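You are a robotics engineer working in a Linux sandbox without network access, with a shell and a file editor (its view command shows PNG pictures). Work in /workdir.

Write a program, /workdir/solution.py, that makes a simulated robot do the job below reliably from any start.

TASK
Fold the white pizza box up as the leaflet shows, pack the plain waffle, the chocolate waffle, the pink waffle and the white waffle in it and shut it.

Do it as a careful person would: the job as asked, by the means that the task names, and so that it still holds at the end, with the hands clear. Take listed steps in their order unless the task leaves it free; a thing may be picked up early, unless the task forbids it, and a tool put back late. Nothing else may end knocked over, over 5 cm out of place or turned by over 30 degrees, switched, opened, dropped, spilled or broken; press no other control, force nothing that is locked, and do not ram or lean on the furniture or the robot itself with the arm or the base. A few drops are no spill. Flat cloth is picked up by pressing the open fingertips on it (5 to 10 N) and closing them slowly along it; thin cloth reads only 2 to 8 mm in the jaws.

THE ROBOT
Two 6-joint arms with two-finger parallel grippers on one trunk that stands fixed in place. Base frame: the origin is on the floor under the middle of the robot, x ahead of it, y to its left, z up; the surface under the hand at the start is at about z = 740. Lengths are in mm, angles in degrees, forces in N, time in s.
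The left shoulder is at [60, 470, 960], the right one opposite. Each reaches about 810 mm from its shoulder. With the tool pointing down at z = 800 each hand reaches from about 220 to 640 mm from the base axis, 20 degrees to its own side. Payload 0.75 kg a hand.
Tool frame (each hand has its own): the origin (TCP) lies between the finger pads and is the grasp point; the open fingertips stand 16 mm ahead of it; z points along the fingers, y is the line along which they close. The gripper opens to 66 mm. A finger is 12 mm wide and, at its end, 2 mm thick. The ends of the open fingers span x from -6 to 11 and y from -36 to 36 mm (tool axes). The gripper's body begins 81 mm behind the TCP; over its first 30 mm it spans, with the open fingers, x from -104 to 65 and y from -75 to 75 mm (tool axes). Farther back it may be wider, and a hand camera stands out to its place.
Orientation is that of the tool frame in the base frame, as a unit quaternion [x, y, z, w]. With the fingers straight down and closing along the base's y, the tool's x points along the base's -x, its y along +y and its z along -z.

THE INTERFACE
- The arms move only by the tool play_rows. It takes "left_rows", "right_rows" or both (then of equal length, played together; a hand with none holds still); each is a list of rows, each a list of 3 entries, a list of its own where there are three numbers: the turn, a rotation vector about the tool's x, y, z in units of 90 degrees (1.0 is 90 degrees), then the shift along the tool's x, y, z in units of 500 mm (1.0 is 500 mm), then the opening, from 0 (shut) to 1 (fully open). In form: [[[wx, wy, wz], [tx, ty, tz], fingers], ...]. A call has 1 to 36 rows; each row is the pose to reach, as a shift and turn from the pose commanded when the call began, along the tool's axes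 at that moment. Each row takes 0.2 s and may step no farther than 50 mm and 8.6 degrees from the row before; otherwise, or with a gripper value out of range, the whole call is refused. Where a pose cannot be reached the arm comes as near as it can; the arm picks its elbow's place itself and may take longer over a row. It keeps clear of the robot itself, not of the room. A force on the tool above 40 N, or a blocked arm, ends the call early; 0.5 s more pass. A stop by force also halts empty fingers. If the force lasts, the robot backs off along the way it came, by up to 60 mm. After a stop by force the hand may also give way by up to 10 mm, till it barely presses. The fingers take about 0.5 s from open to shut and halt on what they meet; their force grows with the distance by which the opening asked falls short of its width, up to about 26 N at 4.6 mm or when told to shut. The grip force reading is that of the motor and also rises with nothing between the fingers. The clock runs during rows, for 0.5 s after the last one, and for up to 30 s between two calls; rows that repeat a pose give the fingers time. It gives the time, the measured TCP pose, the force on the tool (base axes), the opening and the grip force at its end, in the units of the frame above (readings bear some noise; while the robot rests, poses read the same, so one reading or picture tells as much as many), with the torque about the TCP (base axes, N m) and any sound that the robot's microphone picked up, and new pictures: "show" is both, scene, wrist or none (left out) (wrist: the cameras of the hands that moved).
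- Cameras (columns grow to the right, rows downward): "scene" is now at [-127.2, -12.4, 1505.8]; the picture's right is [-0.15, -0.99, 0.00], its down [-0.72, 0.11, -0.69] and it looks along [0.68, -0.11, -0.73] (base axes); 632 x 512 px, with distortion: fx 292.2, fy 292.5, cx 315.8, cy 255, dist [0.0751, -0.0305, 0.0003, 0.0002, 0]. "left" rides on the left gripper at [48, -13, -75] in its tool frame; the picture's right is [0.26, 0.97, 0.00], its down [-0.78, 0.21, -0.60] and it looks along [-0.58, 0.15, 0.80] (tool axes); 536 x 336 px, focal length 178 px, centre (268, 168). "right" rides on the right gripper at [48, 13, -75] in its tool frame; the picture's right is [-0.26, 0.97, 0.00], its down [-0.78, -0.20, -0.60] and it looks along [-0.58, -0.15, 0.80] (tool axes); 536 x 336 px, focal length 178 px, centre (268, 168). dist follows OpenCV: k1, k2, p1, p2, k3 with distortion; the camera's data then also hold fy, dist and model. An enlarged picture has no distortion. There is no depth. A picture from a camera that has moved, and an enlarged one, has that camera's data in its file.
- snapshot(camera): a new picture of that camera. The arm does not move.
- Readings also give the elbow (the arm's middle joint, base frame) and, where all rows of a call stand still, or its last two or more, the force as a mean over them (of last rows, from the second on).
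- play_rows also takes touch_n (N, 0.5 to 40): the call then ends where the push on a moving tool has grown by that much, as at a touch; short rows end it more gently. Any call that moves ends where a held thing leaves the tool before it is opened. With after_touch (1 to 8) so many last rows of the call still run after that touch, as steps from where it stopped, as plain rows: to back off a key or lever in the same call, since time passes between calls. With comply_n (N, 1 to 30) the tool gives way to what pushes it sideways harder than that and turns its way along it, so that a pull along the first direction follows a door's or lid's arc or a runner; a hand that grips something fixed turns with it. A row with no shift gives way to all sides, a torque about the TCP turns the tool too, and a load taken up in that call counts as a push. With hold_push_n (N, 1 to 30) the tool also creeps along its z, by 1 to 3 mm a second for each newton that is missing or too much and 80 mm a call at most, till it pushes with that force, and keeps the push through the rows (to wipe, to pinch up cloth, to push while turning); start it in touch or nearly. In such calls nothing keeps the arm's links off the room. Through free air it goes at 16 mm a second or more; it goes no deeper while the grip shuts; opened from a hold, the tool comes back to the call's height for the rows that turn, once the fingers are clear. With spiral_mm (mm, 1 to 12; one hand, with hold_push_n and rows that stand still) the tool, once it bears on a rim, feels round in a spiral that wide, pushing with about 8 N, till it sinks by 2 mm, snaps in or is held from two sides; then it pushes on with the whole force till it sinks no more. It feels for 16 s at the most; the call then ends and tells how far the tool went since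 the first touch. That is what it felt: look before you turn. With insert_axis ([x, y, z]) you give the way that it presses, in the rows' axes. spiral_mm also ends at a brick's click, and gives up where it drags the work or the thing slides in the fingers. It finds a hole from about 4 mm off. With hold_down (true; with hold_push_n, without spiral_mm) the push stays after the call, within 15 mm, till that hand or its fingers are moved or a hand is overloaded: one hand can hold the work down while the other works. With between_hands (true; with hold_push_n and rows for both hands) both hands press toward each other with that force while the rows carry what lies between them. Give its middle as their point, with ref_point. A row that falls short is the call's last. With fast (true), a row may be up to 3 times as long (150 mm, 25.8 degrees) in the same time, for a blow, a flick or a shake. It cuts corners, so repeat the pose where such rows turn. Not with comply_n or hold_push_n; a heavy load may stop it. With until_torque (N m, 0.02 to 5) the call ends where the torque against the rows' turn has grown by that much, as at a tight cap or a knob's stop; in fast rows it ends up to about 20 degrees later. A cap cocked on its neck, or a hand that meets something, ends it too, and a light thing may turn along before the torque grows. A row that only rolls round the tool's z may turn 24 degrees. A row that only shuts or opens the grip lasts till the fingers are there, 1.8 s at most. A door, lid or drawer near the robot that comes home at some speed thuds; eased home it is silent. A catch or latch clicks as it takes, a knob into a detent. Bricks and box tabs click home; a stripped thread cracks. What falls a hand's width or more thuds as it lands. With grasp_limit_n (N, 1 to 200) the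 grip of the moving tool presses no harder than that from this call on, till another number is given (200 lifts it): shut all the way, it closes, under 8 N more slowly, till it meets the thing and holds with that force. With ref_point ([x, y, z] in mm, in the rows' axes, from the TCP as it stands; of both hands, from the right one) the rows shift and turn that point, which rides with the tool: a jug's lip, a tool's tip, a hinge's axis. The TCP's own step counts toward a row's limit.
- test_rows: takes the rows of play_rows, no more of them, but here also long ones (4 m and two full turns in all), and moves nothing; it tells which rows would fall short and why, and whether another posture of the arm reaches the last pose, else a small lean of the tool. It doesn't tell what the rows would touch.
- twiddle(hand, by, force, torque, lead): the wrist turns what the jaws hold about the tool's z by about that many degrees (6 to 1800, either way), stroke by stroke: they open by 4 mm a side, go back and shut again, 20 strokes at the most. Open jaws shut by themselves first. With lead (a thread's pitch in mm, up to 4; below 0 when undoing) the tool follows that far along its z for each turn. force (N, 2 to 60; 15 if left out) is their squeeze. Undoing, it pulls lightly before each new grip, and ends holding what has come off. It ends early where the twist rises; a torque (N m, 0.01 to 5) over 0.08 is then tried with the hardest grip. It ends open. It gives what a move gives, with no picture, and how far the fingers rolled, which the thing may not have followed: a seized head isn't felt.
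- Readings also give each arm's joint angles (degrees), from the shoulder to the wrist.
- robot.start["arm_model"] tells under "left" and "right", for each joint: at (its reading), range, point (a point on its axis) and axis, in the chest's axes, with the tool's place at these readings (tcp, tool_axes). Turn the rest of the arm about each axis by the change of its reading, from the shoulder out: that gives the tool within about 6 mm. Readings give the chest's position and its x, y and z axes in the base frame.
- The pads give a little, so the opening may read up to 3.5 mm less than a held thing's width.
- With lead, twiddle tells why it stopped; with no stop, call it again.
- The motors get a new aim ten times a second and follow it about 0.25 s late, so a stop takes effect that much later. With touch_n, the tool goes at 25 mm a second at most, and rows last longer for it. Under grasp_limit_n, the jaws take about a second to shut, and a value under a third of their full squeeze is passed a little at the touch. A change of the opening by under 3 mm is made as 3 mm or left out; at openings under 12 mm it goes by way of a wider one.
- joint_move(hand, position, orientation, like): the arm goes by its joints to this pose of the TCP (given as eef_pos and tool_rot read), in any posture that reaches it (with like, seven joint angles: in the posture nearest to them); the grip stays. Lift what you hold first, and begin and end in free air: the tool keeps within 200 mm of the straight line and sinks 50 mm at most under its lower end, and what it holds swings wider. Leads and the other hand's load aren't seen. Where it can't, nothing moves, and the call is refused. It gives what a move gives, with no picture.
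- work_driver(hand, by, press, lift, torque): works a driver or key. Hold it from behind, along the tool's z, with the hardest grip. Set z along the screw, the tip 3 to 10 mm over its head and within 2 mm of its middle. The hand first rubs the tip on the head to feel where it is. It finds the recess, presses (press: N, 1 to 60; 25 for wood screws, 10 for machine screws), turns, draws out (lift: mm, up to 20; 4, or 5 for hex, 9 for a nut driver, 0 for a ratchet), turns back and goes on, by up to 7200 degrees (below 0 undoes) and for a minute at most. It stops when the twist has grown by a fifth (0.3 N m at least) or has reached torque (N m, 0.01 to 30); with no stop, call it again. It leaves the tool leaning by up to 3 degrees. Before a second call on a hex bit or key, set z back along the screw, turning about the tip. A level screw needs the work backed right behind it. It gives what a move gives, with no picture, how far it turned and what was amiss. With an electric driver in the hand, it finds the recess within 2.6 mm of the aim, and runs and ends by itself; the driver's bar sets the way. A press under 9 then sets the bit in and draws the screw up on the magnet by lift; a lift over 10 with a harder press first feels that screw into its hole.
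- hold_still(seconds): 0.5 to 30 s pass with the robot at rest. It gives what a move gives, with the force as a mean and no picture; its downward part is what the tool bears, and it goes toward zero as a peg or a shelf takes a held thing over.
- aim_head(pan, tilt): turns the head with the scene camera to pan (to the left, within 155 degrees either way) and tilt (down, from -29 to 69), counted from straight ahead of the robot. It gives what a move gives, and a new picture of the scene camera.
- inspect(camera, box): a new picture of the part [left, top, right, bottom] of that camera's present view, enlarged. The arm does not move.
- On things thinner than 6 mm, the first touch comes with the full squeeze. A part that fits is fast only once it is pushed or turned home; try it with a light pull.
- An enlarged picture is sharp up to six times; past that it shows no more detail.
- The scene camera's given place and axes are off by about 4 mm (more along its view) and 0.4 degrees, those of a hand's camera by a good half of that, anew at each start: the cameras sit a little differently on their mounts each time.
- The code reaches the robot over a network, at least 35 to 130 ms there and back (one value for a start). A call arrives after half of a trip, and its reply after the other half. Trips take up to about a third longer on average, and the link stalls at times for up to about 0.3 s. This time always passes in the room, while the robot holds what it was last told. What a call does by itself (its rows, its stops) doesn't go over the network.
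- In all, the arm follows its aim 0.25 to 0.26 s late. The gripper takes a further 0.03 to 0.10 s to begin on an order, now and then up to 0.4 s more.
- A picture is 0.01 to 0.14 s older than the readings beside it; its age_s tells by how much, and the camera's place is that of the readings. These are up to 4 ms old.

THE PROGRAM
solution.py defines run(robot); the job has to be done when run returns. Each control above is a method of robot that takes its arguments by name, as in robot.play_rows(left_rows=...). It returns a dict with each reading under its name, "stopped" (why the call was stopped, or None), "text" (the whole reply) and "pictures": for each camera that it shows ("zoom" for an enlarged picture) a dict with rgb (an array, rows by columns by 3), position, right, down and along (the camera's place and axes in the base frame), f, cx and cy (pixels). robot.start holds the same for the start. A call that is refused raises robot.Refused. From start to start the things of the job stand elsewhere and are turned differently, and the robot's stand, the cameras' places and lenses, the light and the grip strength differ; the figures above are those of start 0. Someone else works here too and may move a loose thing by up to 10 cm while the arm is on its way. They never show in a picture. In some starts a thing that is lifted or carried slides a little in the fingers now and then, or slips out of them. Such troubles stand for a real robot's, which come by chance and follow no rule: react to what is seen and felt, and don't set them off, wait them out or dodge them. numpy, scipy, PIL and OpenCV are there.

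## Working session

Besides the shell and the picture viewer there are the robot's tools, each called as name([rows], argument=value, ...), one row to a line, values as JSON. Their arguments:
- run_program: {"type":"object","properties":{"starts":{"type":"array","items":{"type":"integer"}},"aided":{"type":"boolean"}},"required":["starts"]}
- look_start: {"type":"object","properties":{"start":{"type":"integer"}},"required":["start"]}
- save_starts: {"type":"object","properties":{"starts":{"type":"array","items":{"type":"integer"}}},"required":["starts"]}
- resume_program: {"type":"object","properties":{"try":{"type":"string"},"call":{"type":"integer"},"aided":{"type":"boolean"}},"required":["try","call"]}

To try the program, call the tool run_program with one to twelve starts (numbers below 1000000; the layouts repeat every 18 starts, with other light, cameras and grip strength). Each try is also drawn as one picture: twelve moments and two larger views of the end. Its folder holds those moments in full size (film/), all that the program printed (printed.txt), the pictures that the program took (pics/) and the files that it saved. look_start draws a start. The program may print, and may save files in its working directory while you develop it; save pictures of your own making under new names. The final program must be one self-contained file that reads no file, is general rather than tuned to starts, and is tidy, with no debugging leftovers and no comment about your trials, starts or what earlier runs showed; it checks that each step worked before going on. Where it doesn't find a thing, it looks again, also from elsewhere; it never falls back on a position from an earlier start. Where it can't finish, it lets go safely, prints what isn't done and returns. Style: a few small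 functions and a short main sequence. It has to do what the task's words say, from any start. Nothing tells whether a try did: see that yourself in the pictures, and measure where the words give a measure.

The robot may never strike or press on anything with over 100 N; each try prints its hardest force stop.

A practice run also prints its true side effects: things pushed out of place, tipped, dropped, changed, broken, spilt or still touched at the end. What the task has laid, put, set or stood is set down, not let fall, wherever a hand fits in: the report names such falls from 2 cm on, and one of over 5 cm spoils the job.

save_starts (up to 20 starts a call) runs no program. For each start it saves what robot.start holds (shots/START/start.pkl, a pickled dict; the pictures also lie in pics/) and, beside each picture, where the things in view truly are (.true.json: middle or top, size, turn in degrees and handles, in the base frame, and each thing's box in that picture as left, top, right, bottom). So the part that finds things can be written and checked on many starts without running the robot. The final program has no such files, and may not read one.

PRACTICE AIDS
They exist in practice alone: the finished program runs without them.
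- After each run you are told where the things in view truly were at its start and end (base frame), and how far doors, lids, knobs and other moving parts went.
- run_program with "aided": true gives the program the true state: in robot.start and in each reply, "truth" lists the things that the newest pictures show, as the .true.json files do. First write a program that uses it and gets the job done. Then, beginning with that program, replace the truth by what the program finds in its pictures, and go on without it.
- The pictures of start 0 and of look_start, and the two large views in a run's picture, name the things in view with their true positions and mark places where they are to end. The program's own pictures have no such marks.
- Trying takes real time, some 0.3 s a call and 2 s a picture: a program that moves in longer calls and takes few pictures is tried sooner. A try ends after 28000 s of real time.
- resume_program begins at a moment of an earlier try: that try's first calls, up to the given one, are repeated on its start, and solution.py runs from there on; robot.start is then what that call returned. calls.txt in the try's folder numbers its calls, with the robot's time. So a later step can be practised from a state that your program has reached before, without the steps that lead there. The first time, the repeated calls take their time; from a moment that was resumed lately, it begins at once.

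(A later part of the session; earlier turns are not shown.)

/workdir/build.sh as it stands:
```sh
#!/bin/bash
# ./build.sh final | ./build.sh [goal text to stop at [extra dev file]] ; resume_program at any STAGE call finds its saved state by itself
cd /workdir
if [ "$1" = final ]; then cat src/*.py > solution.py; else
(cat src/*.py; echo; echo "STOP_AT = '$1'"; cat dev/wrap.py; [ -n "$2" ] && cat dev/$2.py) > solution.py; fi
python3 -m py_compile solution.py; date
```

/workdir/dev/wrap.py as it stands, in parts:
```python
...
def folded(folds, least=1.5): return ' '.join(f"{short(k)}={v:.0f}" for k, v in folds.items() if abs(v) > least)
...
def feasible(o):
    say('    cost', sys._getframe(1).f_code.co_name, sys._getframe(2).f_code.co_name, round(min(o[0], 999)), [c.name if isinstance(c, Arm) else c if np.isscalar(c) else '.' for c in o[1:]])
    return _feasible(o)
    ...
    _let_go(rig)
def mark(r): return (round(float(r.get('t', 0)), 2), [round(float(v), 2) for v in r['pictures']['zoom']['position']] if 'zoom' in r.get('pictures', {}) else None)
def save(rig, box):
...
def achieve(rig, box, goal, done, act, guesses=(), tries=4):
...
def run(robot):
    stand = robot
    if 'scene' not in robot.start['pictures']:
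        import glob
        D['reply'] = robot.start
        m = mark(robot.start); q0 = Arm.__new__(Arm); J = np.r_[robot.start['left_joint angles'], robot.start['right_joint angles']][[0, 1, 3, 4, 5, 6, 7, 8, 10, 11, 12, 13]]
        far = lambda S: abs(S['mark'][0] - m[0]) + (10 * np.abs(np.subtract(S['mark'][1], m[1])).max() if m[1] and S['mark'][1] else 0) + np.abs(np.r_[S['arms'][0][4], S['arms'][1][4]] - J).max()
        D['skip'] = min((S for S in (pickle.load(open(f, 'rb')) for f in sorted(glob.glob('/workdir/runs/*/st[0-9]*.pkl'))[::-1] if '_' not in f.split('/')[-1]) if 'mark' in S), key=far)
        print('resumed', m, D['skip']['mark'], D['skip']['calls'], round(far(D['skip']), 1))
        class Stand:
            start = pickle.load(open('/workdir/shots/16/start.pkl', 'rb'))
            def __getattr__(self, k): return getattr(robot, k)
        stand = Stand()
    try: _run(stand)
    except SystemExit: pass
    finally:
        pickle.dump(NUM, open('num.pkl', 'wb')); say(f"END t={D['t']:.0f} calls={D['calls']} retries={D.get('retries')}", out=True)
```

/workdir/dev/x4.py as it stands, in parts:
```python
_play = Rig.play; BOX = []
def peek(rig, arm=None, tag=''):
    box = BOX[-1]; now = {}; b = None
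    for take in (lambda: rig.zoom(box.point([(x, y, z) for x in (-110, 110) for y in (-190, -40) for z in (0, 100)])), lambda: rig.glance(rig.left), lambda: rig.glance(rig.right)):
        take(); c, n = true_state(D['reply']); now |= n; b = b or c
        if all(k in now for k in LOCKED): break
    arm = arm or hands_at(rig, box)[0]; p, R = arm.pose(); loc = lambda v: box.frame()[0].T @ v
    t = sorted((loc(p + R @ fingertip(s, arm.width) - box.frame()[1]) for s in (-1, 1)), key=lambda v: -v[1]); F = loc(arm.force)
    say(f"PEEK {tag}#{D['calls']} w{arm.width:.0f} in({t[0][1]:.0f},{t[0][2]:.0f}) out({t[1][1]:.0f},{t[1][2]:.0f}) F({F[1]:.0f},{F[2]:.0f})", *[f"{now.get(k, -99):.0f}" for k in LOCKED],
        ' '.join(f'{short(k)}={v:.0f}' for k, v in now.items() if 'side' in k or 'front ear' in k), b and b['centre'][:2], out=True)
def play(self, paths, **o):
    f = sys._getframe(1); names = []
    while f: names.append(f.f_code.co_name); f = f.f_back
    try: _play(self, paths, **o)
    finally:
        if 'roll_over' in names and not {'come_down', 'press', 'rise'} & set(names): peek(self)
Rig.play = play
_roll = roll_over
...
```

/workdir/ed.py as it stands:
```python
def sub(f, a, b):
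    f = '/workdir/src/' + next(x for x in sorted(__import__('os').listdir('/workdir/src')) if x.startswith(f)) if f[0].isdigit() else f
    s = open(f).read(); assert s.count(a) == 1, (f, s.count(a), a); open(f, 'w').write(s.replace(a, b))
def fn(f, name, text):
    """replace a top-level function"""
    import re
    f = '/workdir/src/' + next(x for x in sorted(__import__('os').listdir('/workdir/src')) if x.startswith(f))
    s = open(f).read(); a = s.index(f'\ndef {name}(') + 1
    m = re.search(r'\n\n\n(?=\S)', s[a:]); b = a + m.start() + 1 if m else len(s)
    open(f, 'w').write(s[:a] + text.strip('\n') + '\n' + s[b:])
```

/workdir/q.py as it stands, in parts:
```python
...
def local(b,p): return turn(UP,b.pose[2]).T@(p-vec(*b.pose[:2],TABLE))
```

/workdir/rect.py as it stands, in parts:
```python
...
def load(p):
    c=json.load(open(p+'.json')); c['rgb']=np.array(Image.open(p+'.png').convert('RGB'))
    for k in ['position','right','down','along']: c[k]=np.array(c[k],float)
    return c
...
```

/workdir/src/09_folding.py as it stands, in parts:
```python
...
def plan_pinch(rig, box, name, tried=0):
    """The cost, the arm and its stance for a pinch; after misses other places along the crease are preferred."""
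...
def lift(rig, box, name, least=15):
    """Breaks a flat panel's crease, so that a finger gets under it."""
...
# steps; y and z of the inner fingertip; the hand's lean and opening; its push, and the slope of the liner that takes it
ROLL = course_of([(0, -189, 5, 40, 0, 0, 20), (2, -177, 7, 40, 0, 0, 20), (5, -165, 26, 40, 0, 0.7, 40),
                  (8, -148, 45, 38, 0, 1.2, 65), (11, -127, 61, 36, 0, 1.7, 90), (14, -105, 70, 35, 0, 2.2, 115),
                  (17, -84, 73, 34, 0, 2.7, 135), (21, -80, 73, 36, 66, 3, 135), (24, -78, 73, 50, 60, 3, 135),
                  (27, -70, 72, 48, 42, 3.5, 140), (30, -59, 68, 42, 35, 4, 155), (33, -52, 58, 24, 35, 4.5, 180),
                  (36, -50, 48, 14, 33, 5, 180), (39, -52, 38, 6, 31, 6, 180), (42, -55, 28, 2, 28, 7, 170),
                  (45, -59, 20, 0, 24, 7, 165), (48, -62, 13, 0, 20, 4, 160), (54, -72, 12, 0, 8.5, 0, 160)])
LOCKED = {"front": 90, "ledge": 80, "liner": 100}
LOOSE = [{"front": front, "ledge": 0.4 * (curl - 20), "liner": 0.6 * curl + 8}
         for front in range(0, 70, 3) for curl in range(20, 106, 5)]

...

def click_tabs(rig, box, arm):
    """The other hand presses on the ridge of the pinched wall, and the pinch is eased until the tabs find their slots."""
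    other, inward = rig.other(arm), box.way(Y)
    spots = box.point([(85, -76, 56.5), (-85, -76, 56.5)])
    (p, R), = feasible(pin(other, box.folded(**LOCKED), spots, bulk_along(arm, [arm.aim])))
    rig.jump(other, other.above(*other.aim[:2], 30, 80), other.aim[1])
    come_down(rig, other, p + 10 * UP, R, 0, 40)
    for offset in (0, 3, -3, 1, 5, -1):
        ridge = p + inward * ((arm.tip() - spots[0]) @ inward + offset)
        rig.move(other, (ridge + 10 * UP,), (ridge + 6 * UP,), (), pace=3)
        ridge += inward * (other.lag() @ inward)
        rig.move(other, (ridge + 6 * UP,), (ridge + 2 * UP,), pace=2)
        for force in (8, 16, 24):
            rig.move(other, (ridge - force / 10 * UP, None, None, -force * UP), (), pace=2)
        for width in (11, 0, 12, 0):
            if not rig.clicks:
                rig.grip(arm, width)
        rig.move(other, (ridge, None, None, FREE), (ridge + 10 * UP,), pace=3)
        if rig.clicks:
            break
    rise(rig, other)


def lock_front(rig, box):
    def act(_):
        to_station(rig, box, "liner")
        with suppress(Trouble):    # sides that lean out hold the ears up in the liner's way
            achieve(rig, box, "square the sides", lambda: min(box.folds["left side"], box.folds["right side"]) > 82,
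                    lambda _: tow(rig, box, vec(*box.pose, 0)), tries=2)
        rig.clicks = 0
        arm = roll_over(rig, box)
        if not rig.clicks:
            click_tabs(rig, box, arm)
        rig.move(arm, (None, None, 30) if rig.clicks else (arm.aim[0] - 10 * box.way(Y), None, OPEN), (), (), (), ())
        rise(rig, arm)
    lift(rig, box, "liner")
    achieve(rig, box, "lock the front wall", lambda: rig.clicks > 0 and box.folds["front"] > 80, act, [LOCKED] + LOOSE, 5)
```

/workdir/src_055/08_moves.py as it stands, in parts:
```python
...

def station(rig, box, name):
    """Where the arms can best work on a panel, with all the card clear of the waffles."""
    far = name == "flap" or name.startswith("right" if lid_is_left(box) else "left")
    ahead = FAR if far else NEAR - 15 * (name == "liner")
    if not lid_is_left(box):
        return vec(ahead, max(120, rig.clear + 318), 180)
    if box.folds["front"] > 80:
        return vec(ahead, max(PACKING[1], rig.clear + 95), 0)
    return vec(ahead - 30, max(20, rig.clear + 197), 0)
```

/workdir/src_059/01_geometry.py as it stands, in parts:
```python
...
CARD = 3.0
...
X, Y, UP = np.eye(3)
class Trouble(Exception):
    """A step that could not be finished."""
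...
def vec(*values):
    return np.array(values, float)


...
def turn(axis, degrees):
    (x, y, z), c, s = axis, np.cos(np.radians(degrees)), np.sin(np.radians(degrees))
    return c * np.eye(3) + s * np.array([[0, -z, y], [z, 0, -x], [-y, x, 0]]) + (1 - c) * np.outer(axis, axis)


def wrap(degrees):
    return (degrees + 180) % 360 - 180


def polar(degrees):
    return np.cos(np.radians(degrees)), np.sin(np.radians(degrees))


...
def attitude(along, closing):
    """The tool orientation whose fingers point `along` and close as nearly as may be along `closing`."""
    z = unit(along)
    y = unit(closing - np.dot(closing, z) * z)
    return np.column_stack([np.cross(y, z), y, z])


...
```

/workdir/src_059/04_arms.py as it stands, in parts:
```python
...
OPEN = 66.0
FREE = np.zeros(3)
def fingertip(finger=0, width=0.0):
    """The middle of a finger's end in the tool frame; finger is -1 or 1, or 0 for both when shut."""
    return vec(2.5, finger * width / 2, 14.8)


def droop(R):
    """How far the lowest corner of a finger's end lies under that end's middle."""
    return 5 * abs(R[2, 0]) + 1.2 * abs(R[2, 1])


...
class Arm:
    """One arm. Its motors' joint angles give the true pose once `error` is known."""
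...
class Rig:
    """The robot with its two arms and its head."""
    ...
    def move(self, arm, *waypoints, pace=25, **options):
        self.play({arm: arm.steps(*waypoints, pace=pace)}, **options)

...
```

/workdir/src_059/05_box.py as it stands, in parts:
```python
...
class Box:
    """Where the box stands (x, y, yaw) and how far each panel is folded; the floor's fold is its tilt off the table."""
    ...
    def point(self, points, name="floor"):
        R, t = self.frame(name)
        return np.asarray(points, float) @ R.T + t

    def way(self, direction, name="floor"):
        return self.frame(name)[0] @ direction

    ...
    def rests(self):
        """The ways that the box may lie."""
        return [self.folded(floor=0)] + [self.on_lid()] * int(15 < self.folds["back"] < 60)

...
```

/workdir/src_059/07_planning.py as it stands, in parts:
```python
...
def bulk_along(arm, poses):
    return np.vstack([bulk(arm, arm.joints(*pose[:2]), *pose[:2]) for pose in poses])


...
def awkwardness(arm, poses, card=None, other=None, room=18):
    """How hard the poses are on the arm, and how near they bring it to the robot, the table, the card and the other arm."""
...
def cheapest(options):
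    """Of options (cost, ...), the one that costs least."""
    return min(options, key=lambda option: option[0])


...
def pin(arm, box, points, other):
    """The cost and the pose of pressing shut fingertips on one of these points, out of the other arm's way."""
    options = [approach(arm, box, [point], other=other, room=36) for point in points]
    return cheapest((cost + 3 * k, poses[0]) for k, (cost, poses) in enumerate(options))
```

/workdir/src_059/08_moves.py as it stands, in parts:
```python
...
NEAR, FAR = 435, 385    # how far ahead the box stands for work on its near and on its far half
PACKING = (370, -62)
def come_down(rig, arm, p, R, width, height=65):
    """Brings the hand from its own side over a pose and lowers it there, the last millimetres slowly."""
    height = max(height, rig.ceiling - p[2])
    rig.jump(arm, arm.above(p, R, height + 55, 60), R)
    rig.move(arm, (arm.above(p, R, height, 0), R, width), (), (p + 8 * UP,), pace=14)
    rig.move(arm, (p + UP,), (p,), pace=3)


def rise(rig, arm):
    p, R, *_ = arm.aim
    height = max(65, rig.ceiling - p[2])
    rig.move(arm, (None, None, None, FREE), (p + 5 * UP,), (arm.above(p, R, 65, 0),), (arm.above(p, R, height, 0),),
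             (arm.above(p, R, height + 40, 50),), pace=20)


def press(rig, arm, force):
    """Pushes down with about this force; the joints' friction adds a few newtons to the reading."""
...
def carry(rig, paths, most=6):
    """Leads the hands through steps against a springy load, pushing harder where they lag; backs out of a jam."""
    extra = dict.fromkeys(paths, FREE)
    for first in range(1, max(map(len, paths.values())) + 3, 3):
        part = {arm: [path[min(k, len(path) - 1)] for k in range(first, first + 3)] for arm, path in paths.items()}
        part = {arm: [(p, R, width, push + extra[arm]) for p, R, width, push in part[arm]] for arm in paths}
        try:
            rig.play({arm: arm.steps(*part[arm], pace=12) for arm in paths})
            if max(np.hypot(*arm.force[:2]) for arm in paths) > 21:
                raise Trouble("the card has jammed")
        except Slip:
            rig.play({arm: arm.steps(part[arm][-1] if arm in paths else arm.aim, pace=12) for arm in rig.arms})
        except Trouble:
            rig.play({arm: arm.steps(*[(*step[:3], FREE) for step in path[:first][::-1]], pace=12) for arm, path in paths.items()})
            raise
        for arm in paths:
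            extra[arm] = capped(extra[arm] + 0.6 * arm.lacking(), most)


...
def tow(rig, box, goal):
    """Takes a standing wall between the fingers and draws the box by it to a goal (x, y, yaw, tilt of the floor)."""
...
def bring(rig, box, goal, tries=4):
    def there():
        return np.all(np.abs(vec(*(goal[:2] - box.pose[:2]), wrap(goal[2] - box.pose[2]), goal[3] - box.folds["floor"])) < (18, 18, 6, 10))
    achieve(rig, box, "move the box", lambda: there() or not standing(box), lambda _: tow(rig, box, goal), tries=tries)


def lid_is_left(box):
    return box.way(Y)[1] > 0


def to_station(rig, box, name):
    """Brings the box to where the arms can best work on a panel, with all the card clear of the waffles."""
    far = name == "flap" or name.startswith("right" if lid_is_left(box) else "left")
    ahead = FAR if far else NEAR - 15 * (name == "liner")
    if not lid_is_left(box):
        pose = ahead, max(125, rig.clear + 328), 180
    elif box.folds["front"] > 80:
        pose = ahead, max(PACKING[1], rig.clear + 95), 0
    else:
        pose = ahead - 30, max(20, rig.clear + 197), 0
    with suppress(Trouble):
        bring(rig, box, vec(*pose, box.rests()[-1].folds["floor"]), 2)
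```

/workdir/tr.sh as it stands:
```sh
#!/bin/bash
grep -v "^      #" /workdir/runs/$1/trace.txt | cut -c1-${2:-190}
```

```bash
cd /workdir && ./tr.sh 059_start29 150 | sed -n '/get the liner/,$p' | grep -v "cost" | head -24; ./tr.sh 059_start24 150 | sed -n '/get the liner/,$p' | grep -v "cost" | head -34; cat lookpic.py t1.py
```

```text
STAGE 1_0 call 283 t=535 get the liner off the table
STAGE 2_0 call 283 t=535 move the box
  LOOK #294 0.90 [421.2 153.4 180.1] rs=88 rfe=94 rbe=91 ls=90 lfe=87 lbe=87 | off [12.2 -7.6  0.1] 
  LOOK #307 0.91 [420.5 143.9 180.7] liner=2 rs=88 rfe=93 rbe=91 ls=90 lfe=87 lbe=86 | off [11.5 -7.1  0.7] 
STAGE 1_1 call 307 t=582 get the liner off the table
  LOOK #320 0.90 [417.1 135.4 180.8] liner=17 rs=88 rfe=93 rbe=91 ls=89 lfe=87 lbe=86 | off [12.1 -7.6 -0.2] 
STAGE 1_0 call 320 t=609 lock the front wall
STAGE 2_0 call 320 t=609 move the box
  LOOK #331 0.90 [419.7 153.3 180. ] liner=17 rs=88 rfe=94 rbe=91 ls=89 lfe=87 lbe=86 | off [11.7 -6.7 -0. ] 
  TROUBLE Trouble there is no way for the hand to get there @ act>click_tabs>feasible>feasible
  LOOK #368 0.80 [419.7 152.3 179.7] front=55 ledge=12 liner=43 rs=88 rfe=90 rbe=91 ls=91 lfe=99 lbe=86 | off [11.7 -6.7  0.7] ledge=-43
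STAGE 1_1 call 368 t=687 lock the front wall
  TROUBLE Trouble the card has jammed @ act>roll_over>carry
  LOOK #393 0.77 [419.3 149.9 179.3] front=55 ledge=34 liner=73 rs=88 rfe=92 rbe=91 ls=91 lfe=99 lbe=87 | off [11.3 -7.1  0.3] 
STAGE 1_2 call 393 t=733 lock the front wall
  TROUBLE Trouble there is no way for the hand to get there @ act>click_tabs>feasible>feasible
  LOOK #426 0.69 [419.4 149.8 179.3] front=50 ledge=18 liner=45 rs=88 rfe=89 rbe=91 ls=90 lfe=100 lbe=86 | off [11.4 -7.2  0.3] ledge=-36
  LOOK #427 0.66 [419.5 149.8 179.2] front=54 ledge=16 liner=41 rs=88 rfe=91 rbe=91 ls=90 lfe=101 lbe=86 | off [11.5 -7.2  0.2] ledge=-38
STAGE 1_3 call 427 t=789 lock the front wall
   STOP #443 ['carry', 'roll_over'] stopped in row 3 (left hand): the force on the tool passed its limit at 40 N (the readings are from after the 
  TROUBLE Trouble stopped in row 3 (left hand): the force on the tool passed its limit at 40 N (the readings are from after the stop); the @ act>roll_
  LOOK #453 0.80 [419.1 142.6 178.5] front=50 ledge=16 liner=44 rs=88 rfe=103 rbe=91 ls=90 lfe=100 lbe=86 | off [12.1 -7.4  0.5] 
STAGE 1_4 call 453 t=839 lock the front wall
  TROUBLE Trouble the card has jammed @ act>roll_over>carry
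STAGE 1_0 call 306 t=576 get the liner off the table
STAGE 2_0 call 306 t=576 move the box
  LOOK #317 0.91 [419.5 123.6 179.7] rs=88 rfe=88 rbe=87 ls=88 lfe=87 lbe=88 | off [ 7.5 -8.4 -0.3] 
  LOOK #330 0.91 [416.  117.1 179.4] liner=9 rs=88 rfe=88 rbe=86 ls=88 lfe=86 lbe=87 | off [ 8.  -7.9  0.4] 
STAGE 1_1 call 330 t=623 get the liner off the table
  LOOK #343 0.91 [412.3 111.1 179.7] liner=19 rs=88 rfe=87 rbe=86 ls=88 lfe=86 lbe=87 | off [ 8.3 -7.9 -0.3] 
STAGE 1_0 call 343 t=651 lock the front wall
  TROUBLE Trouble the front wall has not rolled over @ act>roll_over
  LOOK #380 0.87 [407.7 111.5 180.2] front=44 ledge=10 liner=40 rs=87 rfe=88 rbe=88 ls=90 lfe=86 lbe=88 | off [ 7.7 -8.5  0.2] 
STAGE 1_1 call 380 t=708 lock the front wall
   STOP #398 ['carry', 'roll_over'] stopped in row 3 (left hand): the force on the tool passed its limit at 40 N (the readings are from after the 
  TROUBLE Trouble stopped in row 3 (left hand): the force on the tool passed its limit at 40 N (the readings are from after the stop); the @ act>roll_
  LOOK #408 0.42 [399.1 122.7 177.6] ledge=26 liner=58 rs=87 rfe=88 rbe=88 ls=89 lfe=84 lbe=82 | off [  7.1 -28.3   0.6] liner=-7 ledge=17
  LOOK #409 0.41 [399.1 123.8 177.6] ledge=26 liner=60 rs=87 rfe=91 rbe=88 ls=89 lfe=86 lbe=82 | off [  7.1 -27.2   0.6] liner=-5 ledge=17
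  LOOK #411 wide 0.92 [400.2 142.8 177.6] front=36 ledge=20 liner=53 rs=87 rfe=88 rbe=87 ls=90 lfe=86 lbe=88 | off [ 8.2 -8.2  0.6] liner=-12 ledge=11
  LOOK #412 0.88 [400.  142.3 177.6] front=34 ledge=22 liner=52 rs=87 rfe=88 rbe=87 ls=89 lfe=86 lbe=88 | off [ 8.  -8.7  0.6] liner=-13 ledge=13
STAGE 1_2 call 412 t=768 lock the front wall
STAGE 2_0 call 412 t=768 move the box
  LOOK #423 0.86 [420.1 123.1 179.5] front=34 ledge=22 liner=53 rs=87 rfe=88 rbe=87 ls=89 lfe=86 lbe=88 | off [ 8.1 -7.9  0.5] liner=-12 ledge=13
   STOP #440 ['carry', 'roll_over'] stopped in row 3 (left hand): the force on the tool passed its limit at 40 N (the readings are from after the 
  TROUBLE Trouble stopped in row 3 (left hand): the force on the tool passed its limit at 40 N (the readings are from after the stop); the @ act>roll_
  LOOK #450 0.89 [419.  119.5 179.5] front=24 ledge=20 liner=50 rs=87 rfe=88 rbe=87 ls=90 lfe=86 lbe=88 | off [ 8.  -8.5  0.5] liner=-9
STAGE 1_3 call 450 t=844 lock the front wall
   STOP #467 ['carry', 'roll_over'] stopped in row 3 (left hand): the force on the tool passed its limit at 40 N (the readings are from after the 
  TROUBLE Trouble stopped in row 3 (left hand): the force on the tool passed its limit at 40 N (the readings are from after the stop); the @ act>roll_
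  LOOK #477 0.83 [417.3 117.5 179.6] front=16 ledge=30 liner=64 rs=87 rfe=88 rbe=87 ls=89 lfe=86 lbe=88 | off [ 8.3 -8.5 -0.4] liner=6
STAGE 1_4 call 477 t=894 lock the front wall
  TROUBLE Trouble the card has jammed @ act>roll_over>carry
  LOOK #506 0.87 [417.  115.2 179.2] front=16 ledge=18 liner=46 rs=87 rfe=88 rbe=87 ls=90 lfe=87 lbe=88 | off [ 8.  -7.8  0.2] liner=-9
  TROUBLE Trouble could not lock the front wall @ fold_tray>lock_front>achieve>achieve
END t=946 calls=506 retries=['get right side off x2', 'get left side off x2', 'fold right front ear x2', 'get liner off table x2', 'lock front wall x5
# lookpic.py run call... -> the picture file of each call
import sys, pickle, glob, os
run = sys.argv[1]; NUM = pickle.load(open(f'/workdir/runs/{run}/num.pkl', 'rb'))
files = sorted(glob.glob(f'/workdir/runs/{run}/pics/*.png'))
files = [f for f in files if not os.path.basename(f).startswith('000')]
calls = [n[0] for n in NUM if n[1] in ('inspect', 'snapshot', 'aim_head')]
assert len(files) == len(calls), (len(files), len(calls))
print(*[files[calls.index(int(c))] for c in sys.argv[2:]])
import subprocess,sys
sys.argv=['x']; exec(open('looks.py').read())
def view_of(run,k):
    d=f'/workdir/runs/{run}/'; S=max((pickle.load(open(f,'rb')) for f in glob.glob(d+'st*.pkl')),key=lambda s:s['calls']*(s['calls']<k))
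    f=subprocess.check_output(['python3','lookpic.py',run,str(k)],text=True).strip()
    return View(picture(f)).nudged((S['rig']['head_error']@S['scene']['axes'].T).ravel()),Box(S['pose'],**S['folds'])
def test(run,k,g,name=None):
    v,b=view_of(run,k); t=time.process_time(); s,sh=sighting(Fake(v),b,g,16,6); print(run,k,round(sh,2),s.pose,folded(s.folds),f'{time.process_time()-t:.1f}s')
    if name: overlay(v,s,name)
```

```bash
cd /workdir && python3 - <<'E'
from ed import *
fn('09','roll_over','''
def plan_roll(rig, box):
    """The cost of rolling the front wall, the arm for it with its steps, and the other hand's pose on the ridge."""
    def steps(along, aside, finger):
        for y, z, lean, width, push, slope in ROLL:
            R = turn(box.way(Y), aside) @ turn(box.way(X), lean) @ attitude(-UP, finger * box.way(Y))
            tip = box.point((along, y, max(z, CARD + droop(R))))
            yield tip - R @ fingertip(finger, width), R, width, push * box.way(vec(0, *polar(slope)[::-1]))

    def option(along):
        cost, arm, *stance = cheapest((abs(aside) + awkwardness(arm, list(steps(along, aside, finger))[::3]), arm, aside, finger)
                                      for arm, aside, finger in product(rig.arms, range(-30, 31, 10), (-1, 1)))
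        if cost > 200:
            return (cost,)
        path, ridge = list(steps(along, *stance)), box.point([(-85 * np.sign(along), -76, 56.5)])
        more, pressing = pin(rig.other(arm), box.folded(**LOCKED), ridge, bulk_along(arm, path[-1:]))
        return cost + more, arm, path, pressing
    return cheapest(map(option, (-22, 22)))


def roll_over(rig, box, arm, path):
    """One finger carries the liner up and over, the other stands the front wall up from outside; they end pinching both."""
    other = rig.other(arm)
    pinning, = feasible(pin(other, box, box.point([(0, 20, 0), (0, 40, 0), (0, 60, 0)]), bulk_along(arm, path)))
    come_down(rig, other, *pinning, 0)
    press(rig, other, 20)
    come_down(rig, arm, *path[0][:3])
    carry(rig, {arm: path[:-6]}, 8)
    rig.move(arm, *path[-6:], (None, None, 0), (), pace=12, grasp_limit_n=200)
    for _ in range(3):
        if arm.width > 12:    # the tabs drag on the floor
            rig.move(arm, (arm.aim[0] + 3 * UP, None, arm.width + 3), (None, None, 0), (), ())
    if not 5 < arm.width < 12:
        raise Trouble("the front wall has not rolled over")
    rise(rig, other)
''')
sub('09','''def click_tabs(rig, box, arm):''','''def click_tabs(rig, box, arm, p, R):''')
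sub('09','''    spots = box.point([(85, -76, 56.5), (-85, -76, 56.5)])
    (p, R), = feasible(pin(other, box.folded(**LOCKED), spots, bulk_along(arm, [arm.aim])))
''','''    p = p + inward * ((arm.tip() - box.point((0, -76, 0))) @ inward)
''')
sub('09','''        ridge = p + inward * ((arm.tip() - spots[0]) @ inward + offset)
''','''        ridge = p + inward * offset
''')
fn('09','lock_front','''
def lock_front(rig, box):
    def act(tried):
        if box.folds["front"] < 8:
            box.folds["liner"] *= not tried    # after a miss it is safer to take it for flat
            lift(rig, box, "liner")
        to_station(rig, box, "liner")
        with suppress(Trouble):    # sides that lean out hold the ears up in the liner's way
            achieve(rig, box, "square the sides", lambda: min(box.folds["left side"], box.folds["right side"]) > 82,
                    lambda _: tow(rig, box, vec(*box.pose, 0)), tries=2)
        arm, path, pressing = feasible(plan_roll(rig, box))
        rig.clicks = 0
        roll_over(rig, box, arm, path)
        if not rig.clicks:
            click_tabs(rig, box, arm, *pressing)
        rig.move(arm, (None, None, 30) if rig.clicks else (arm.aim[0] - 10 * box.way(Y), None, OPEN), (), (), (), ())
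        rise(rig, arm)
    achieve(rig, box, "lock the front wall", lambda: rig.clicks > 0 and box.folds["front"] > 80, act, [LOCKED] + LOOSE, 6)
''')
sub('09','''LOOSE = [{"front": front, "ledge": 0.4 * (curl - 20), "liner": 0.6 * curl + 8}
         for front in range(0, 70, 3) for curl in range(20, 106, 5)]''','''LOOSE = [{"front": front, "ledge": ledge, "liner": liner} for front in range(0, 70, 4) for ledge, liner in
         [(0, 0), (0, 10)] + [(10, liner) for liner in range(10, 76, 8)] + [(30, 60), (30, 68), (50, 56), (50, 64)]]''')
sub('08','''    extra = dict.fromkeys(paths, FREE)
''','''    extra, held = dict.fromkeys(paths, FREE), {arm: arm.aim for arm in rig.arms}
''')
sub('08','else arm.aim, pace=12) for arm in rig.arms})','else held[arm], pace=12) for arm in rig.arms})')
sub('08','''        pose = ahead, max(125, rig.clear + 328), 180
''','''        aside = max(125, rig.clear + 328)
        pose = ahead, aside, 180 + 0.4 * (aside - 125) * (name == "liner")
''')
E
cat > st.py <<'E'
from q import *
import time
rig=Rig.__new__(Rig); rig.arms=rig.left,rig.right=Arm('left',start),Arm('right',start)
UPS={f'{h} {k}':90 for h in ('left','right') for k in ('side','front ear','back ear')}
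for pose in eval(sys.argv[1]):
    box=Box(pose,**UPS,liner=20); t=time.time(); o=plan_roll(rig,box); t=time.time()-t
    print(pose,round(min(o[0],999)),*([o[1].name,local(box,o[2][-1][0]),local(box,o[3][0]),-o[3][1][:,2]] if len(o)>1 else []),f'{t:.1f}s', round(min(999,plan_pinch(rig,box,'liner')[0])))
E
python3 st.py "[(420,125,180),(420,143,176),(402,107,180),(420,160,194),(430,175,188),(390,20,0),(405,35,5),(375,5,-5)]"
```

```text
(420, 125, 180) 24 left [-24.5 -76.2  26.8] [ 89.1 -67.9  68.5] [-0.3 -0.7  0.7] 0.8s 0
(420, 143, 176) 999 left [-24.5 -76.2  26.8] [ 94.6 -73.5  67.8] [-0.7 -0.3  0.7] 0.8s 0
(402, 107, 180) 19 left [-24.5 -76.2  26.8] [ 87.  -67.6  68.8] [-0.1 -0.7  0.7] 0.9s 0
(420, 160, 194) 27 left [-24.5 -76.2  26.8] [ 89.3 -67.4  68. ] [-0.3 -0.7  0.7] 0.8s 0
(430, 175, 188) 999 left [-24.5 -76.2  26.8] [ 95.4 -75.7  67.4] [-0.7 -0.3  0.7] 0.8s 0
(390, 20, 0) 11 right [ 24.5 -76.2  26.8] [-90.5 -75.8  70.5] [-0.4  0.2  0.9] 1.0s 20
(405, 35, 5) 47 right [ 21.9 -76.2  27. ] [-92.2 -72.9  69.3] [-0.5  0.3  0.8] 1.0s 27
(375, 5, -5) 24 right [ 24.5 -76.3  26.8] [-88.1 -73.1  70.9] [-0.2  0.4  0.9] 1.1s 12
```

```bash
cd /workdir && python3 - <<'E'
from ed import *
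fn('08','to_station','''
def station(rig, box, name):
    """Where the arms can best work on a panel, with all the card clear of the waffles."""
    far = name == "flap" or name.startswith("right" if lid_is_left(box) else "left")
    ahead = FAR if far else NEAR - 15 * (name == "liner")
    if not lid_is_left(box):
        aside = max(125, rig.clear + 328)
        pose = ahead, aside, 180 + 0.4 * (aside - 120) * (name == "liner")
    elif box.folds["front"] > 80:
        pose = ahead, max(PACKING[1], rig.clear + 95), 0
    else:
        pose = ahead - 30, max(20, rig.clear + 197), 0
    return vec(*pose, box.rests()[-1].folds["floor"])


def to_station(rig, box, name):
    with suppress(Trouble):
        bring(rig, box, station(rig, box, name), 2)
''')
fn('09','lock_front','''
def lock_front(rig, box):
    def ready():
        """Sides that lean out would hold the ears up in the liner's way."""
        return min(box.folds["left side"], box.folds["right side"]) > 82 and plan_roll(rig, box)[0] < 100

    def act(tried):
        if box.folds["front"] < 8:
            box.folds["liner"] *= not tried    # after a miss it is safer to take it for flat
            lift(rig, box, "liner")
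        to_station(rig, box, "liner")
        with suppress(Trouble):
            achieve(rig, box, "square the sides", ready, lambda _: tow(rig, box, station(rig, box, "liner")), tries=2)
        arm, path, pressing = feasible(plan_roll(rig, box))
        rig.clicks = 0
        roll_over(rig, box, arm, path)
        if not rig.clicks:
            click_tabs(rig, box, arm, *pressing)
        rig.move(arm, (None, None, 30) if rig.clicks else (arm.aim[0] - 10 * box.way(Y), None, OPEN), (), (), (), ())
        rise(rig, arm)
    achieve(rig, box, "lock the front wall", lambda: rig.clicks > 0 and box.folds["front"] > 80, act, [LOCKED] + LOOSE, 6)
''')
sub('dev/x4.py','''    finally:
        if ONCE: raise SystemExit
ONCE = True''','')
sub('dev/x4.py',"""    try: _play(self, paths, **o)
    finally:
        if 'roll_over' in names and""","""    try: _play(self, paths, **o)
    finally:
        if PEEKS and 'roll_over' in names and""")
open('dev/x4.py','a').write("PEEKS = True\n")
sub('dev/x4.py',"and b['centre'][:2], out=True)","and b['centre'][:2])")
E
./build.sh "wing off" x4
```

```text
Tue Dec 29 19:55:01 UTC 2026
```

resume_program(try="059_start33", call=358, aided=true)

```text
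start 33: the program ran to its end; ended at 809 s after 113 calls; force stops 1, the hardest at 40 N; side effects: none; picture: runs/064_start33/film.png
truly, at the start (base frame, mm): white pizza box middle [444.0, 21.0, 741.0], turned -24.0 degrees; plain waffle middle [582.0, -276.0, 760.0], turned 94.0 degrees; white pizza box inside top [445.0, 23.0, 743.0], turned -24.0 degrees; chocolate waffle middle [498.0, -277.0, 760.0], turned 87.0 degrees; pink waffle middle [414.0, -278.0, 760.0], turned 93.0 degrees; white waffle middle [330.0, -279.0, 760.0], turned 89.0 degrees; power valve middle [400.0, -403.0, 792.0], turned -90.0 degrees; power valve middle [465.0, -403.0, 792.0], turned -90.0 degrees; small valve middle [310.0, -395.0, 778.0], turned -90.0 degrees; rectifier valve middle [465.0, -468.0, 792.0], turned -90.0 degrees; small valve middle [310.0, -445.0, 778.0], turned -90.0 degrees; small valve middle [400.0, -468.0, 778.0], turned -90.0 degrees; power valve middle [530.0, -403.0, 792.0], turned -90.0 degrees; waffle board middle [456.0, -278.0, 745.0], turned 91.0 degrees; white pizza box left side middle [324.0, 75.0, 741.0], turned to 0.0 degrees (shut 90.0, open 0.0); valve block middle [465.0, -435.0, 748.0], turned -90.0 degrees
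truly, at the end (base frame, mm): white pizza box middle [418.0, 19.0, 742.0], turned 0.0 degrees; plain waffle middle [583.0, -276.0, 760.0], turned 94.0 degrees; white pizza box inside top [418.0, 21.0, 743.0], turned 0.0 degrees; chocolate waffle middle [499.0, -277.0, 760.0], turned 87.0 degrees; pink waffle middle [418.0, -271.0, 760.0], turned 92.0 degrees; white waffle middle [331.0, -279.0, 760.0], turned 89.0 degrees; small valve middle [310.0, -395.0, 778.0], turned -90.0 degrees; small valve middle [310.0, -445.0, 778.0], turned -90.0 degrees; power valve middle [400.0, -403.0, 792.0], turned -90.0 degrees; small valve middle [310.0, -495.0, 778.0], turned -90.0 degrees; ball castor middle [332.0, 418.0, 753.0], turned -90.0 degrees; small valve block middle [310.0, -445.0, 748.0], turned -90.0 degrees; wheel unit middle [332.0, 486.0, 769.0], turned -90.0 degrees; small valve middle [400.0, -468.0, 778.0], turned -90.0 degrees; power valve middle [465.0, -403.0, 792.0], turned -90.0 degrees; rectifier valve middle [465.0, -468.0, 792.0], turned -90.0 degrees
truly, parts that move: white pizza box left side turns from 90 (shut) to 0 (open) degrees: 0 at the start, 0 to 151.3 on the way, 90.7 at the end; white pizza box front wall turns from 90 (shut) to 0 (open) degrees: -0 at the start, -0.1 to 90.5 on the way, 51.7 at the end; white pizza box wall top turns from 90 (shut) to 0 (open) degrees: -0 at the start, -0.1 to 97.2 on the way, 50.4 at the end; white pizza box left front ear turns from 90 (shut) to 0 (open) degrees: -0 at the start, -47 to 159.5 on the way, 88.2 at the end; white pizza box back wall turns from 90 (shut) to 0 (open) degrees: -0 at the start, -0.7 to 0.2 on the way, 0 at the end; white pizza box inner wall turns from 90 (shut) to 0 (open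) degrees: -0 at the start, -0 to 110 on the way, 64.9 at the end; white pizza box left back ear turns from 90 (shut) to 0 (open) degrees: 0 at the start, -46.9 to 160.7 on the way, 89.6 at the end; white pizza box right side turns from 90 (shut) to 0 (open) degrees: 0 at the start, 0 to 148.6 on the way, 88.7 at the end
resumed (658.3, [-134.1, 0.0, 1494.7]) (688.5, [-134.2, 0.0, 1494.6]) 357 35.3
ROLL FAILED the front wall has not rolled over
Stopped: the box cannot be made out. Not done: folding the tray, folding the lid, packing the waffles, shutting the box.
END t=800 calls=470 retries=None
```

```bash
cd /workdir && ls runs/059_start33 | tr '\n' ' '; echo; ls runs/059_start24 | tr '\n' ' '; echo;  ls runs/059_start29 | tr '\n' ' '; python3 - <<'E'
import pickle,glob
for f in sorted(glob.glob('/workdir/runs/059_start33/st3*.pkl')):
    S=pickle.load(open(f,'rb')); print(f,S['mark'],S['arms'][0][4].round(1),S['arms'][1][4].round(1))
E
sed -n 355,360p runs/059_start33/calls.txt; head -5 runs/064_start33/trace.txt
```

```text
calls.txt film film.png num.pkl pics printed.txt solution.py st120.pkl st133.pkl st168.pkl st194.pkl st220.pkl st257.pkl st283.pkl st296.pkl st307.pkl st358.pkl st395.pkl st421.pkl st446.pkl st46.pkl st59.pkl st72.pkl st96.pkl trace.txt 
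calls.txt film film.png num.pkl pics printed.txt solution.py st120.pkl st133.pkl st168.pkl st194.pkl st220.pkl st256.pkl st280.pkl st306.pkl st330.pkl st343.pkl st380.pkl st412.pkl st450.pkl st46.pkl st477.pkl st59.pkl st72.pkl st96.pkl trace.txt 
calls.txt film film.png num.pkl pics printed.txt solution.py st120.pkl st133.pkl st168.pkl st194.pkl st220.pkl st257.pkl st283.pkl st307.pkl st320.pkl st368.pkl st393.pkl st427.pkl st453.pkl st46.pkl st59.pkl st72.pkl st96.pkl trace.txt /workdir/runs/059_start33/st307.pkl (0.0, [-134.1, 0.0, 1494.7]) [ 16.3 -26.6 125.8   1.2  70.6   0.9] [ 18.9 -28.8 127.4  -3.   70.4   2.9]
/workdir/runs/059_start33/st358.pkl (0.0, [-134.1, 0.0, 1494.7]) [ 16.3 -26.8 126.    1.1  70.3   1.1] [ 18.7 -28.6 127.1  -2.9  70.5   2.8]
/workdir/runs/059_start33/st395.pkl (0.0, [-134.1, 0.0, 1494.7]) [ 16.3 -26.8 126.1   1.2  70.3   1.2] [ 18.9 -28.6 127.1  -2.8  70.1   3.1]
355 654.6 s play_rows
356 656.3 s joint_move
357 658.2 s joint_move
358 658.3 s inspect
359 663.3 s joint_move
360 665.8 s play_rows
STAGE 1_0 call 357 t=0 lock the front wall
STAGE 2_0 call 357 t=0 move the box
    cost easiest tow 0 ['left', 'right side', 0, 0, -1]
      #358 670s joint come_down<tow L tip[284.8 166.5 884.8] F[-2.  4. -0.] w0.0 
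      #359 673s play_ come_down<tow L tip[309.4 109.8 805.1] F[ 1. -0.  3.] w37.9 
```

```bash
cd /workdir && python3 - <<'E'
from ed import *
sub('dev/wrap.py',"far = lambda S: abs(S['mark'][0] - m[0]) + (","far = lambda S: 0.1 * min(abs(S['mark'][0] - m[0]), 1) + (")
sub('dev/wrap.py',"def mark(r): return (round(float(r.get('t', 0)), 2),","def mark(r): return (round(float(r.get('t', D['t'])), 2),")
sub('dev/wrap.py',"        class Stand:","        assert far(D['skip']) < 1.5\n        class Stand:")
E
rm runs/064_start33/st*.pkl; ./build.sh "wing off" x4
```

```text
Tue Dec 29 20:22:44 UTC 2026
```

resume_program(try="059_start33", call=358, aided=true)

```text
start 33: the program ran to its end; ended at 762 s after 74 calls; force stops 0; side effects: none; picture: runs/065_start33/film.png
truly, at the start (base frame, mm): white pizza box middle [444.0, 21.0, 741.0], turned -24.0 degrees; plain waffle middle [582.0, -276.0, 760.0], turned 94.0 degrees; white pizza box inside top [445.0, 23.0, 743.0], turned -24.0 degrees; chocolate waffle middle [498.0, -277.0, 760.0], turned 87.0 degrees; pink waffle middle [414.0, -278.0, 760.0], turned 93.0 degrees; white waffle middle [330.0, -279.0, 760.0], turned 89.0 degrees; power valve middle [400.0, -403.0, 792.0], turned -90.0 degrees; power valve middle [465.0, -403.0, 792.0], turned -90.0 degrees; small valve middle [310.0, -395.0, 778.0], turned -90.0 degrees; rectifier valve middle [465.0, -468.0, 792.0], turned -90.0 degrees; small valve middle [310.0, -445.0, 778.0], turned -90.0 degrees; small valve middle [400.0, -468.0, 778.0], turned -90.0 degrees; power valve middle [530.0, -403.0, 792.0], turned -90.0 degrees; waffle board middle [456.0, -278.0, 745.0], turned 91.0 degrees; white pizza box left side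 middle [324.0, 75.0, 741.0], turned to 0.0 degrees (shut 90.0, open 0.0); valve block middle [465.0, -435.0, 748.0], turned -90.0 degrees
truly, at the end (base frame, mm): white pizza box middle [400.0, 19.0, 742.0], turned 0.0 degrees; plain waffle middle [583.0, -276.0, 760.0], turned 94.0 degrees; white pizza box inside top [400.0, 20.0, 743.0], turned 0.0 degrees; chocolate waffle middle [499.0, -277.0, 760.0], turned 87.0 degrees; pink waffle middle [417.0, -259.0, 760.0], turned 92.0 degrees; white waffle middle [331.0, -279.0, 760.0], turned 89.0 degrees; small valve middle [310.0, -395.0, 778.0], turned -90.0 degrees; small valve middle [310.0, -445.0, 778.0], turned -90.0 degrees; power valve middle [400.0, -403.0, 792.0], turned -90.0 degrees; small valve middle [310.0, -495.0, 778.0], turned -90.0 degrees; ball castor middle [332.0, 418.0, 753.0], turned -90.0 degrees; wheel unit middle [332.0, 486.0, 769.0], turned -90.0 degrees; small valve middle [400.0, -468.0, 778.0], turned -90.0 degrees; small valve block middle [310.0, -445.0, 748.0], turned -90.0 degrees; power valve middle [465.0, -403.0, 792.0], turned -90.0 degrees; rectifier valve middle [465.0, -468.0, 792.0], turned -90.0 degrees
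truly, parts that move: white pizza box left side turns from 90 (shut) to 0 (open) degrees: 0 at the start, 0 to 90.1 on the way, 89.8 at the end; white pizza box left back ear turns from 90 (shut) to 0 (open) degrees: 89.2 at the start, 89.2 to 89.2 on the way, 89.2 at the end; white pizza box left front ear turns from 90 (shut) to 0 (open) degrees: 88.3 at the start, 88.3 to 90.1 on the way, 89.6 at the end; white pizza box back wall turns from 90 (shut) to 0 (open) degrees: -0 at the start, -1.1 to 0.1 on the way, 0.1 at the end; white pizza box inner wall turns from 90 (shut) to 0 (open) degrees: 64.5 at the start, 63.3 to 110.5 on the way, 88.5 at the end; white pizza box left lid wing turns from 90 (shut) to 0 (open) degrees: 0 at the start, 0 to 0 on the way, 0 at the end; white pizza box wall top turns from 90 (shut) to 0 (open) degrees: 53.8 at the start, 53.3 to 90.7 on the way, 90.7 at the end; white pizza box front wall turns from 90 (shut) to 0 (open) degrees: 51.7 at the start, 51.4 to 90.5 on the way, 89.4 at the end
resumed (658.3, [-134.1, 0.0, 1494.7]) (0.0, [-134.1, 0.0, 1494.7]) 358 0.2
END t=762 calls=432 retries=None
```

```bash
cd /workdir && ./tr.sh 065_start33 130 | grep -v "cost"
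```

```text
STAGE 1_0 call 358 t=0 lock the front wall
STAGE 2_0 call 358 t=0 move the box
  LOOK #369 0.77 [392.6  21.1 360.6] front=55 ledge=8 liner=34 rs=89 rfe=75 rbe=91 ls=88 lfe=105 lbe=89 | off [-3.4  0.1  0.6] 
PEEK #380 w0 in(-174,12) out(-174,12) F(-0,-4) 51 54 64 rs=88 ls=90 rfe=86 [396.0, 21.0]
PEEK #382 w0 in(-158,33) out(-158,33) F(-1,-4) 51 54 64 rfe=86 rs=88 ls=90 lfe=88 [396.0, 21.0]
PEEK #384 w0 in(-139,52) out(-139,52) F(-1,-4) 51 54 64 rfe=86 rs=88 ls=90 lfe=88 [396.0, 21.0]
PEEK #386 w0 in(-119,63) out(-119,63) F(-3,-0) 51 54 64 rfe=86 rs=88 ls=90 lfe=88 [396.0, 21.0]
PEEK #388 w0 in(-98,69) out(-98,69) F(-4,1) 51 54 64 rfe=86 rs=88 ls=90 lfe=88 [396.0, 21.0]
PEEK #390 w16 in(-84,72) out(-97,63) F(1,2) 51 54 64 rfe=86 rs=88 ls=90 lfe=88 [396.0, 21.0]
PEEK #392 w66 in(-81,72) out(-135,33) F(1,2) 51 54 64 rfe=86 lfe=88 rs=88 ls=90 [396.0, 21.0]
PEEK #394 w60 in(-79,72) out(-117,26) F(0,2) 51 54 64 rfe=86 lfe=88 rs=88 ls=90 [396.0, 21.0]
PEEK #396 w42 in(-71,70) out(-100,39) F(-1,-4) 62 54 63 rfe=87 lfe=88 rs=88 ls=90 [396.0, 21.0]
PEEK #398 w35 in(-62,67) out(-88,43) F(-6,3) 79 53 63 rfe=89 lfe=89 rs=88 ls=90 [396.0, 21.0]
PEEK #400 w35 in(-57,56) out(-89,41) F(-7,1) 76 53 63 rfe=88 lfe=89 rs=88 ls=90 [396.0, 21.0]
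PEEK #402 w33 in(-53,48) out(-85,40) F(-5,3) 82 55 63 rfe=89 lfe=89 rs=88 ls=90 [396.0, 21.0]
PEEK #404 w30 in(-53,38) out(-83,35) F(-7,2) 84 60 73 rfe=89 lfe=89 rs=89 ls=90 [396.0, 21.0]
PEEK #406 w28 in(-53,28) out(-81,27) F(-7,4) 87 68 78 rfe=89 lfe=89 rs=89 ls=90 [396.0, 21.0]
PEEK #408 w24 in(-56,21) out(-80,21) F(-9,4) 88 73 84 rfe=90 lfe=90 rs=89 ls=90 [396.0, 21.0]
PEEK #410 w20 in(-60,16) out(-79,16) F(-2,6) 89 76 88 rfe=90 lfe=90 rs=89 ls=90 [396.0, 21.0]
PEEK #412 w19 in(-60,11) out(-79,11) F(-6,3) 89 78 90 rfe=90 lfe=90 rs=89 ls=90 [396.0, 22.0]
PEEK #414 w8 in(-70,11) out(-78,11) F(10,-3) 90 70 110 rfe=90 lfe=90 rs=89 ls=90 [396.0, 22.0]
   TEXT #425 ['click_tabs', 'act'] heard: click, click
  LOOK #432 0.84 [396.1  19.3 360.8] front=96 ledge=80 liner=113 rs=90 rfe=82 rbe=91 ls=89 lfe=102 lbe=89 | off [-3.9  0.3  0.8] 
STAGE 1_0 call 432 t=762 get the left wing off the table
END t=762 calls=432 retries=None
```

```bash
cd /workdir && python3 - <<'E'
from ed import *
sub('09','(0, -189, 5, 40, 0, 0, 20), (2, -177, 7, 40, 0, 0, 20), (5, -165, 26, 40, 0, 0.7, 40)','(0, -189, 5, 34, 0, 0, 20), (2, -177, 7, 35, 0, 0, 20), (5, -165, 26, 40, 0, 0.7, 40)')
E
sed -n 60,130p src/06_*.py; cat mont.py; ls runs/059_start32/pics | tail -3; ./tr.sh 059_start32 | grep WAFF | tail -1
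```

```text
    """A picture of the blank from the hand's camera, and the motor angles that go with it."""
    p = placed(pose, (0, 66, height)) + (-70, aside - 40 * arm.side, 0)
    R = leaning(bearing(p - arm.shoulder) + swing, lean, roll)
    while arm.joints(p, R) is None or arm.joints(p, R)[2] < 50:
        p[:2] += 20 * unit(arm.shoulder - p)[:2]
    rig.jump(arm, p, R)
    rig.call("hold_still", seconds=0.5)
    return rig.glance(arm), arm.q


def calibrate(arm, pose, shots):
    """Tells whether one error of the arm explains all its pictures of the blank."""
    for span in (7, 4, 1):
        matches = [(view, q, *sighted_rim(arm.camera(view, q), pose, span)) for view, q in shots]
        sights = [match[:3] for match in matches if match[3] > 60]
        if len(sights) < 4:
            return False
        agreement = fit_arm(arm, sights)
    return agreement > 0.75


def fit_head(view, pose):
    """The blank's pose and the camera's nudge that best explain a picture, and the share of the outline that agrees."""
    best = np.r_[pose, np.zeros(6)]
    for reach in (5, 3, 2):
        at, across = view.nudged(best[3:]).normals(*rim_at(best[:3]))
        found, ok = view.edges(at, across, reach)
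        fit = least_squares(lambda v: np.r_[misses(view.nudged(v[3:]), placed(v[:3], BLANK_RIM[0][ok]), found[ok], across[ok]),
                                            v[3:] * ([0.25] * 3 + [3] * 3)], best, loss="cauchy", f_scale=reach / 5)
        best = fit.x
    return best[:3], best[3:], (np.abs(fit.fun[:-6]) < 1.2).sum() / len(at)


def survey(rig):
    """Finds the flat blank, and corrects the scene camera by the blank's known size."""
    for viewpoint in VIEWPOINTS:
        rig.face(*viewpoint)
        pose = fit_rim(rig.scene, rough_blank(rig.scene), (3, 2))
        view = rig.zoom(rim_at(pose)[0])
        pose, nudge, share = fit_head(view, fit_rim(view, pose, (8, 4, 2)))
        if share > 0.6:
            rig.head_error = nudge.reshape(2, 3) @ rig.scene.axes
            return Box(pose)
    raise Trouble("the flat box cannot be found")


def set_up(rig):
    """Finds the box and measures both arms against it, again if it was moved meanwhile."""
    park(rig)
    box = survey(rig)
    rig.white = np.median(rig.scene.from_above(*(c + np.arange(-40.0, 40) for c in box.pose[:2]), TABLE + CARD), (0, 1))
    look(rig, box)
    for arm in rig.arms:
        for varied in (1, -1, 0.6, -0.6):
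            before, arm.error = box.pose, np.zeros(18)
            shots = [show_blank(rig, arm, before, aside * varied, *rest) for aside, *rest in SIGHTS]
            look(rig, box)
            if np.abs(box.pose - before).max() < 1.5 and calibrate(arm, before, shots):
                break
        else:
            raise Trouble(f"the {arm.name} arm cannot be measured")
    return box
import sys
from PIL import Image, ImageDraw
out=sys.argv[1]; cols=int(sys.argv[2]); fs=sys.argv[3:]
ims=[Image.open(f).convert('RGB') for f in fs]
w=max(i.size[0] for i in ims); h=max(i.size[1] for i in ims)
W=Image.new('RGB',(w*cols,h*((len(ims)+cols-1)//cols)))
for j,im in enumerate(ims):
    ImageDraw.Draw(im).text((3,3),fs[j].split('/')[-1],fill=(255,255,0))
    W.paste(im,((j%cols)*w,(j//cols)*h))
W.save(out)
728_zoom.png
729_zoom.json
729_zoom.png
  WAFFLES [array([ 774., -264.,   96.]), array([ 690., -268.,   88.]), array([ 606., -272.,   96.]), array([ 520., -276.,   92.])]
```

look_start(start=14)

```text
t: 0.0
left_eef_pos: [392.3, 139.5, 946.0]
left_tool_rot: [0.001, 1.0, 0.005, -0.005]
left_ft_force: [0.0, -0.2, -0.3]
left_ft_torque: [0.0, -0.01, -0.02]
left_gripper_width: 66.1
left_finger_force: 0.2
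left_joint angles: [44.8, 24.4, 0.0, 77.6, 0.0, 78.8, 44.7]
left_elbow: [185.9, 344.0, 1208.8]
right_eef_pos: [289.5, -749.2, 975.9]
right_tool_rot: [0.001, 1.0, 0.009, -0.01]
right_ft_force: [-0.1, 0.4, 0.5]
right_ft_torque: [0.01, -0.03, 0.0]
right_gripper_width: 66.1
right_finger_force: 0.1
right_joint angles: [-50.5, 3.5, 0.0, 102.0, -0.2, 76.0, -50.3]
right_elbow: [108.9, -530.1, 1256.1]
chest position: [0.1, 0.1, 960.0]
chest axes: [[1.0, 0.0, 0.0], [0.0, 1.0, 0.0], [0.0, 0.0, 1.0]]
head pan, tilt: [8.1, 49.0]
pictures: runs/066_start14/pics/000_scene.png, runs/066_start14/pics/000_right.png, runs/066_start14/pics/000_left.png
```

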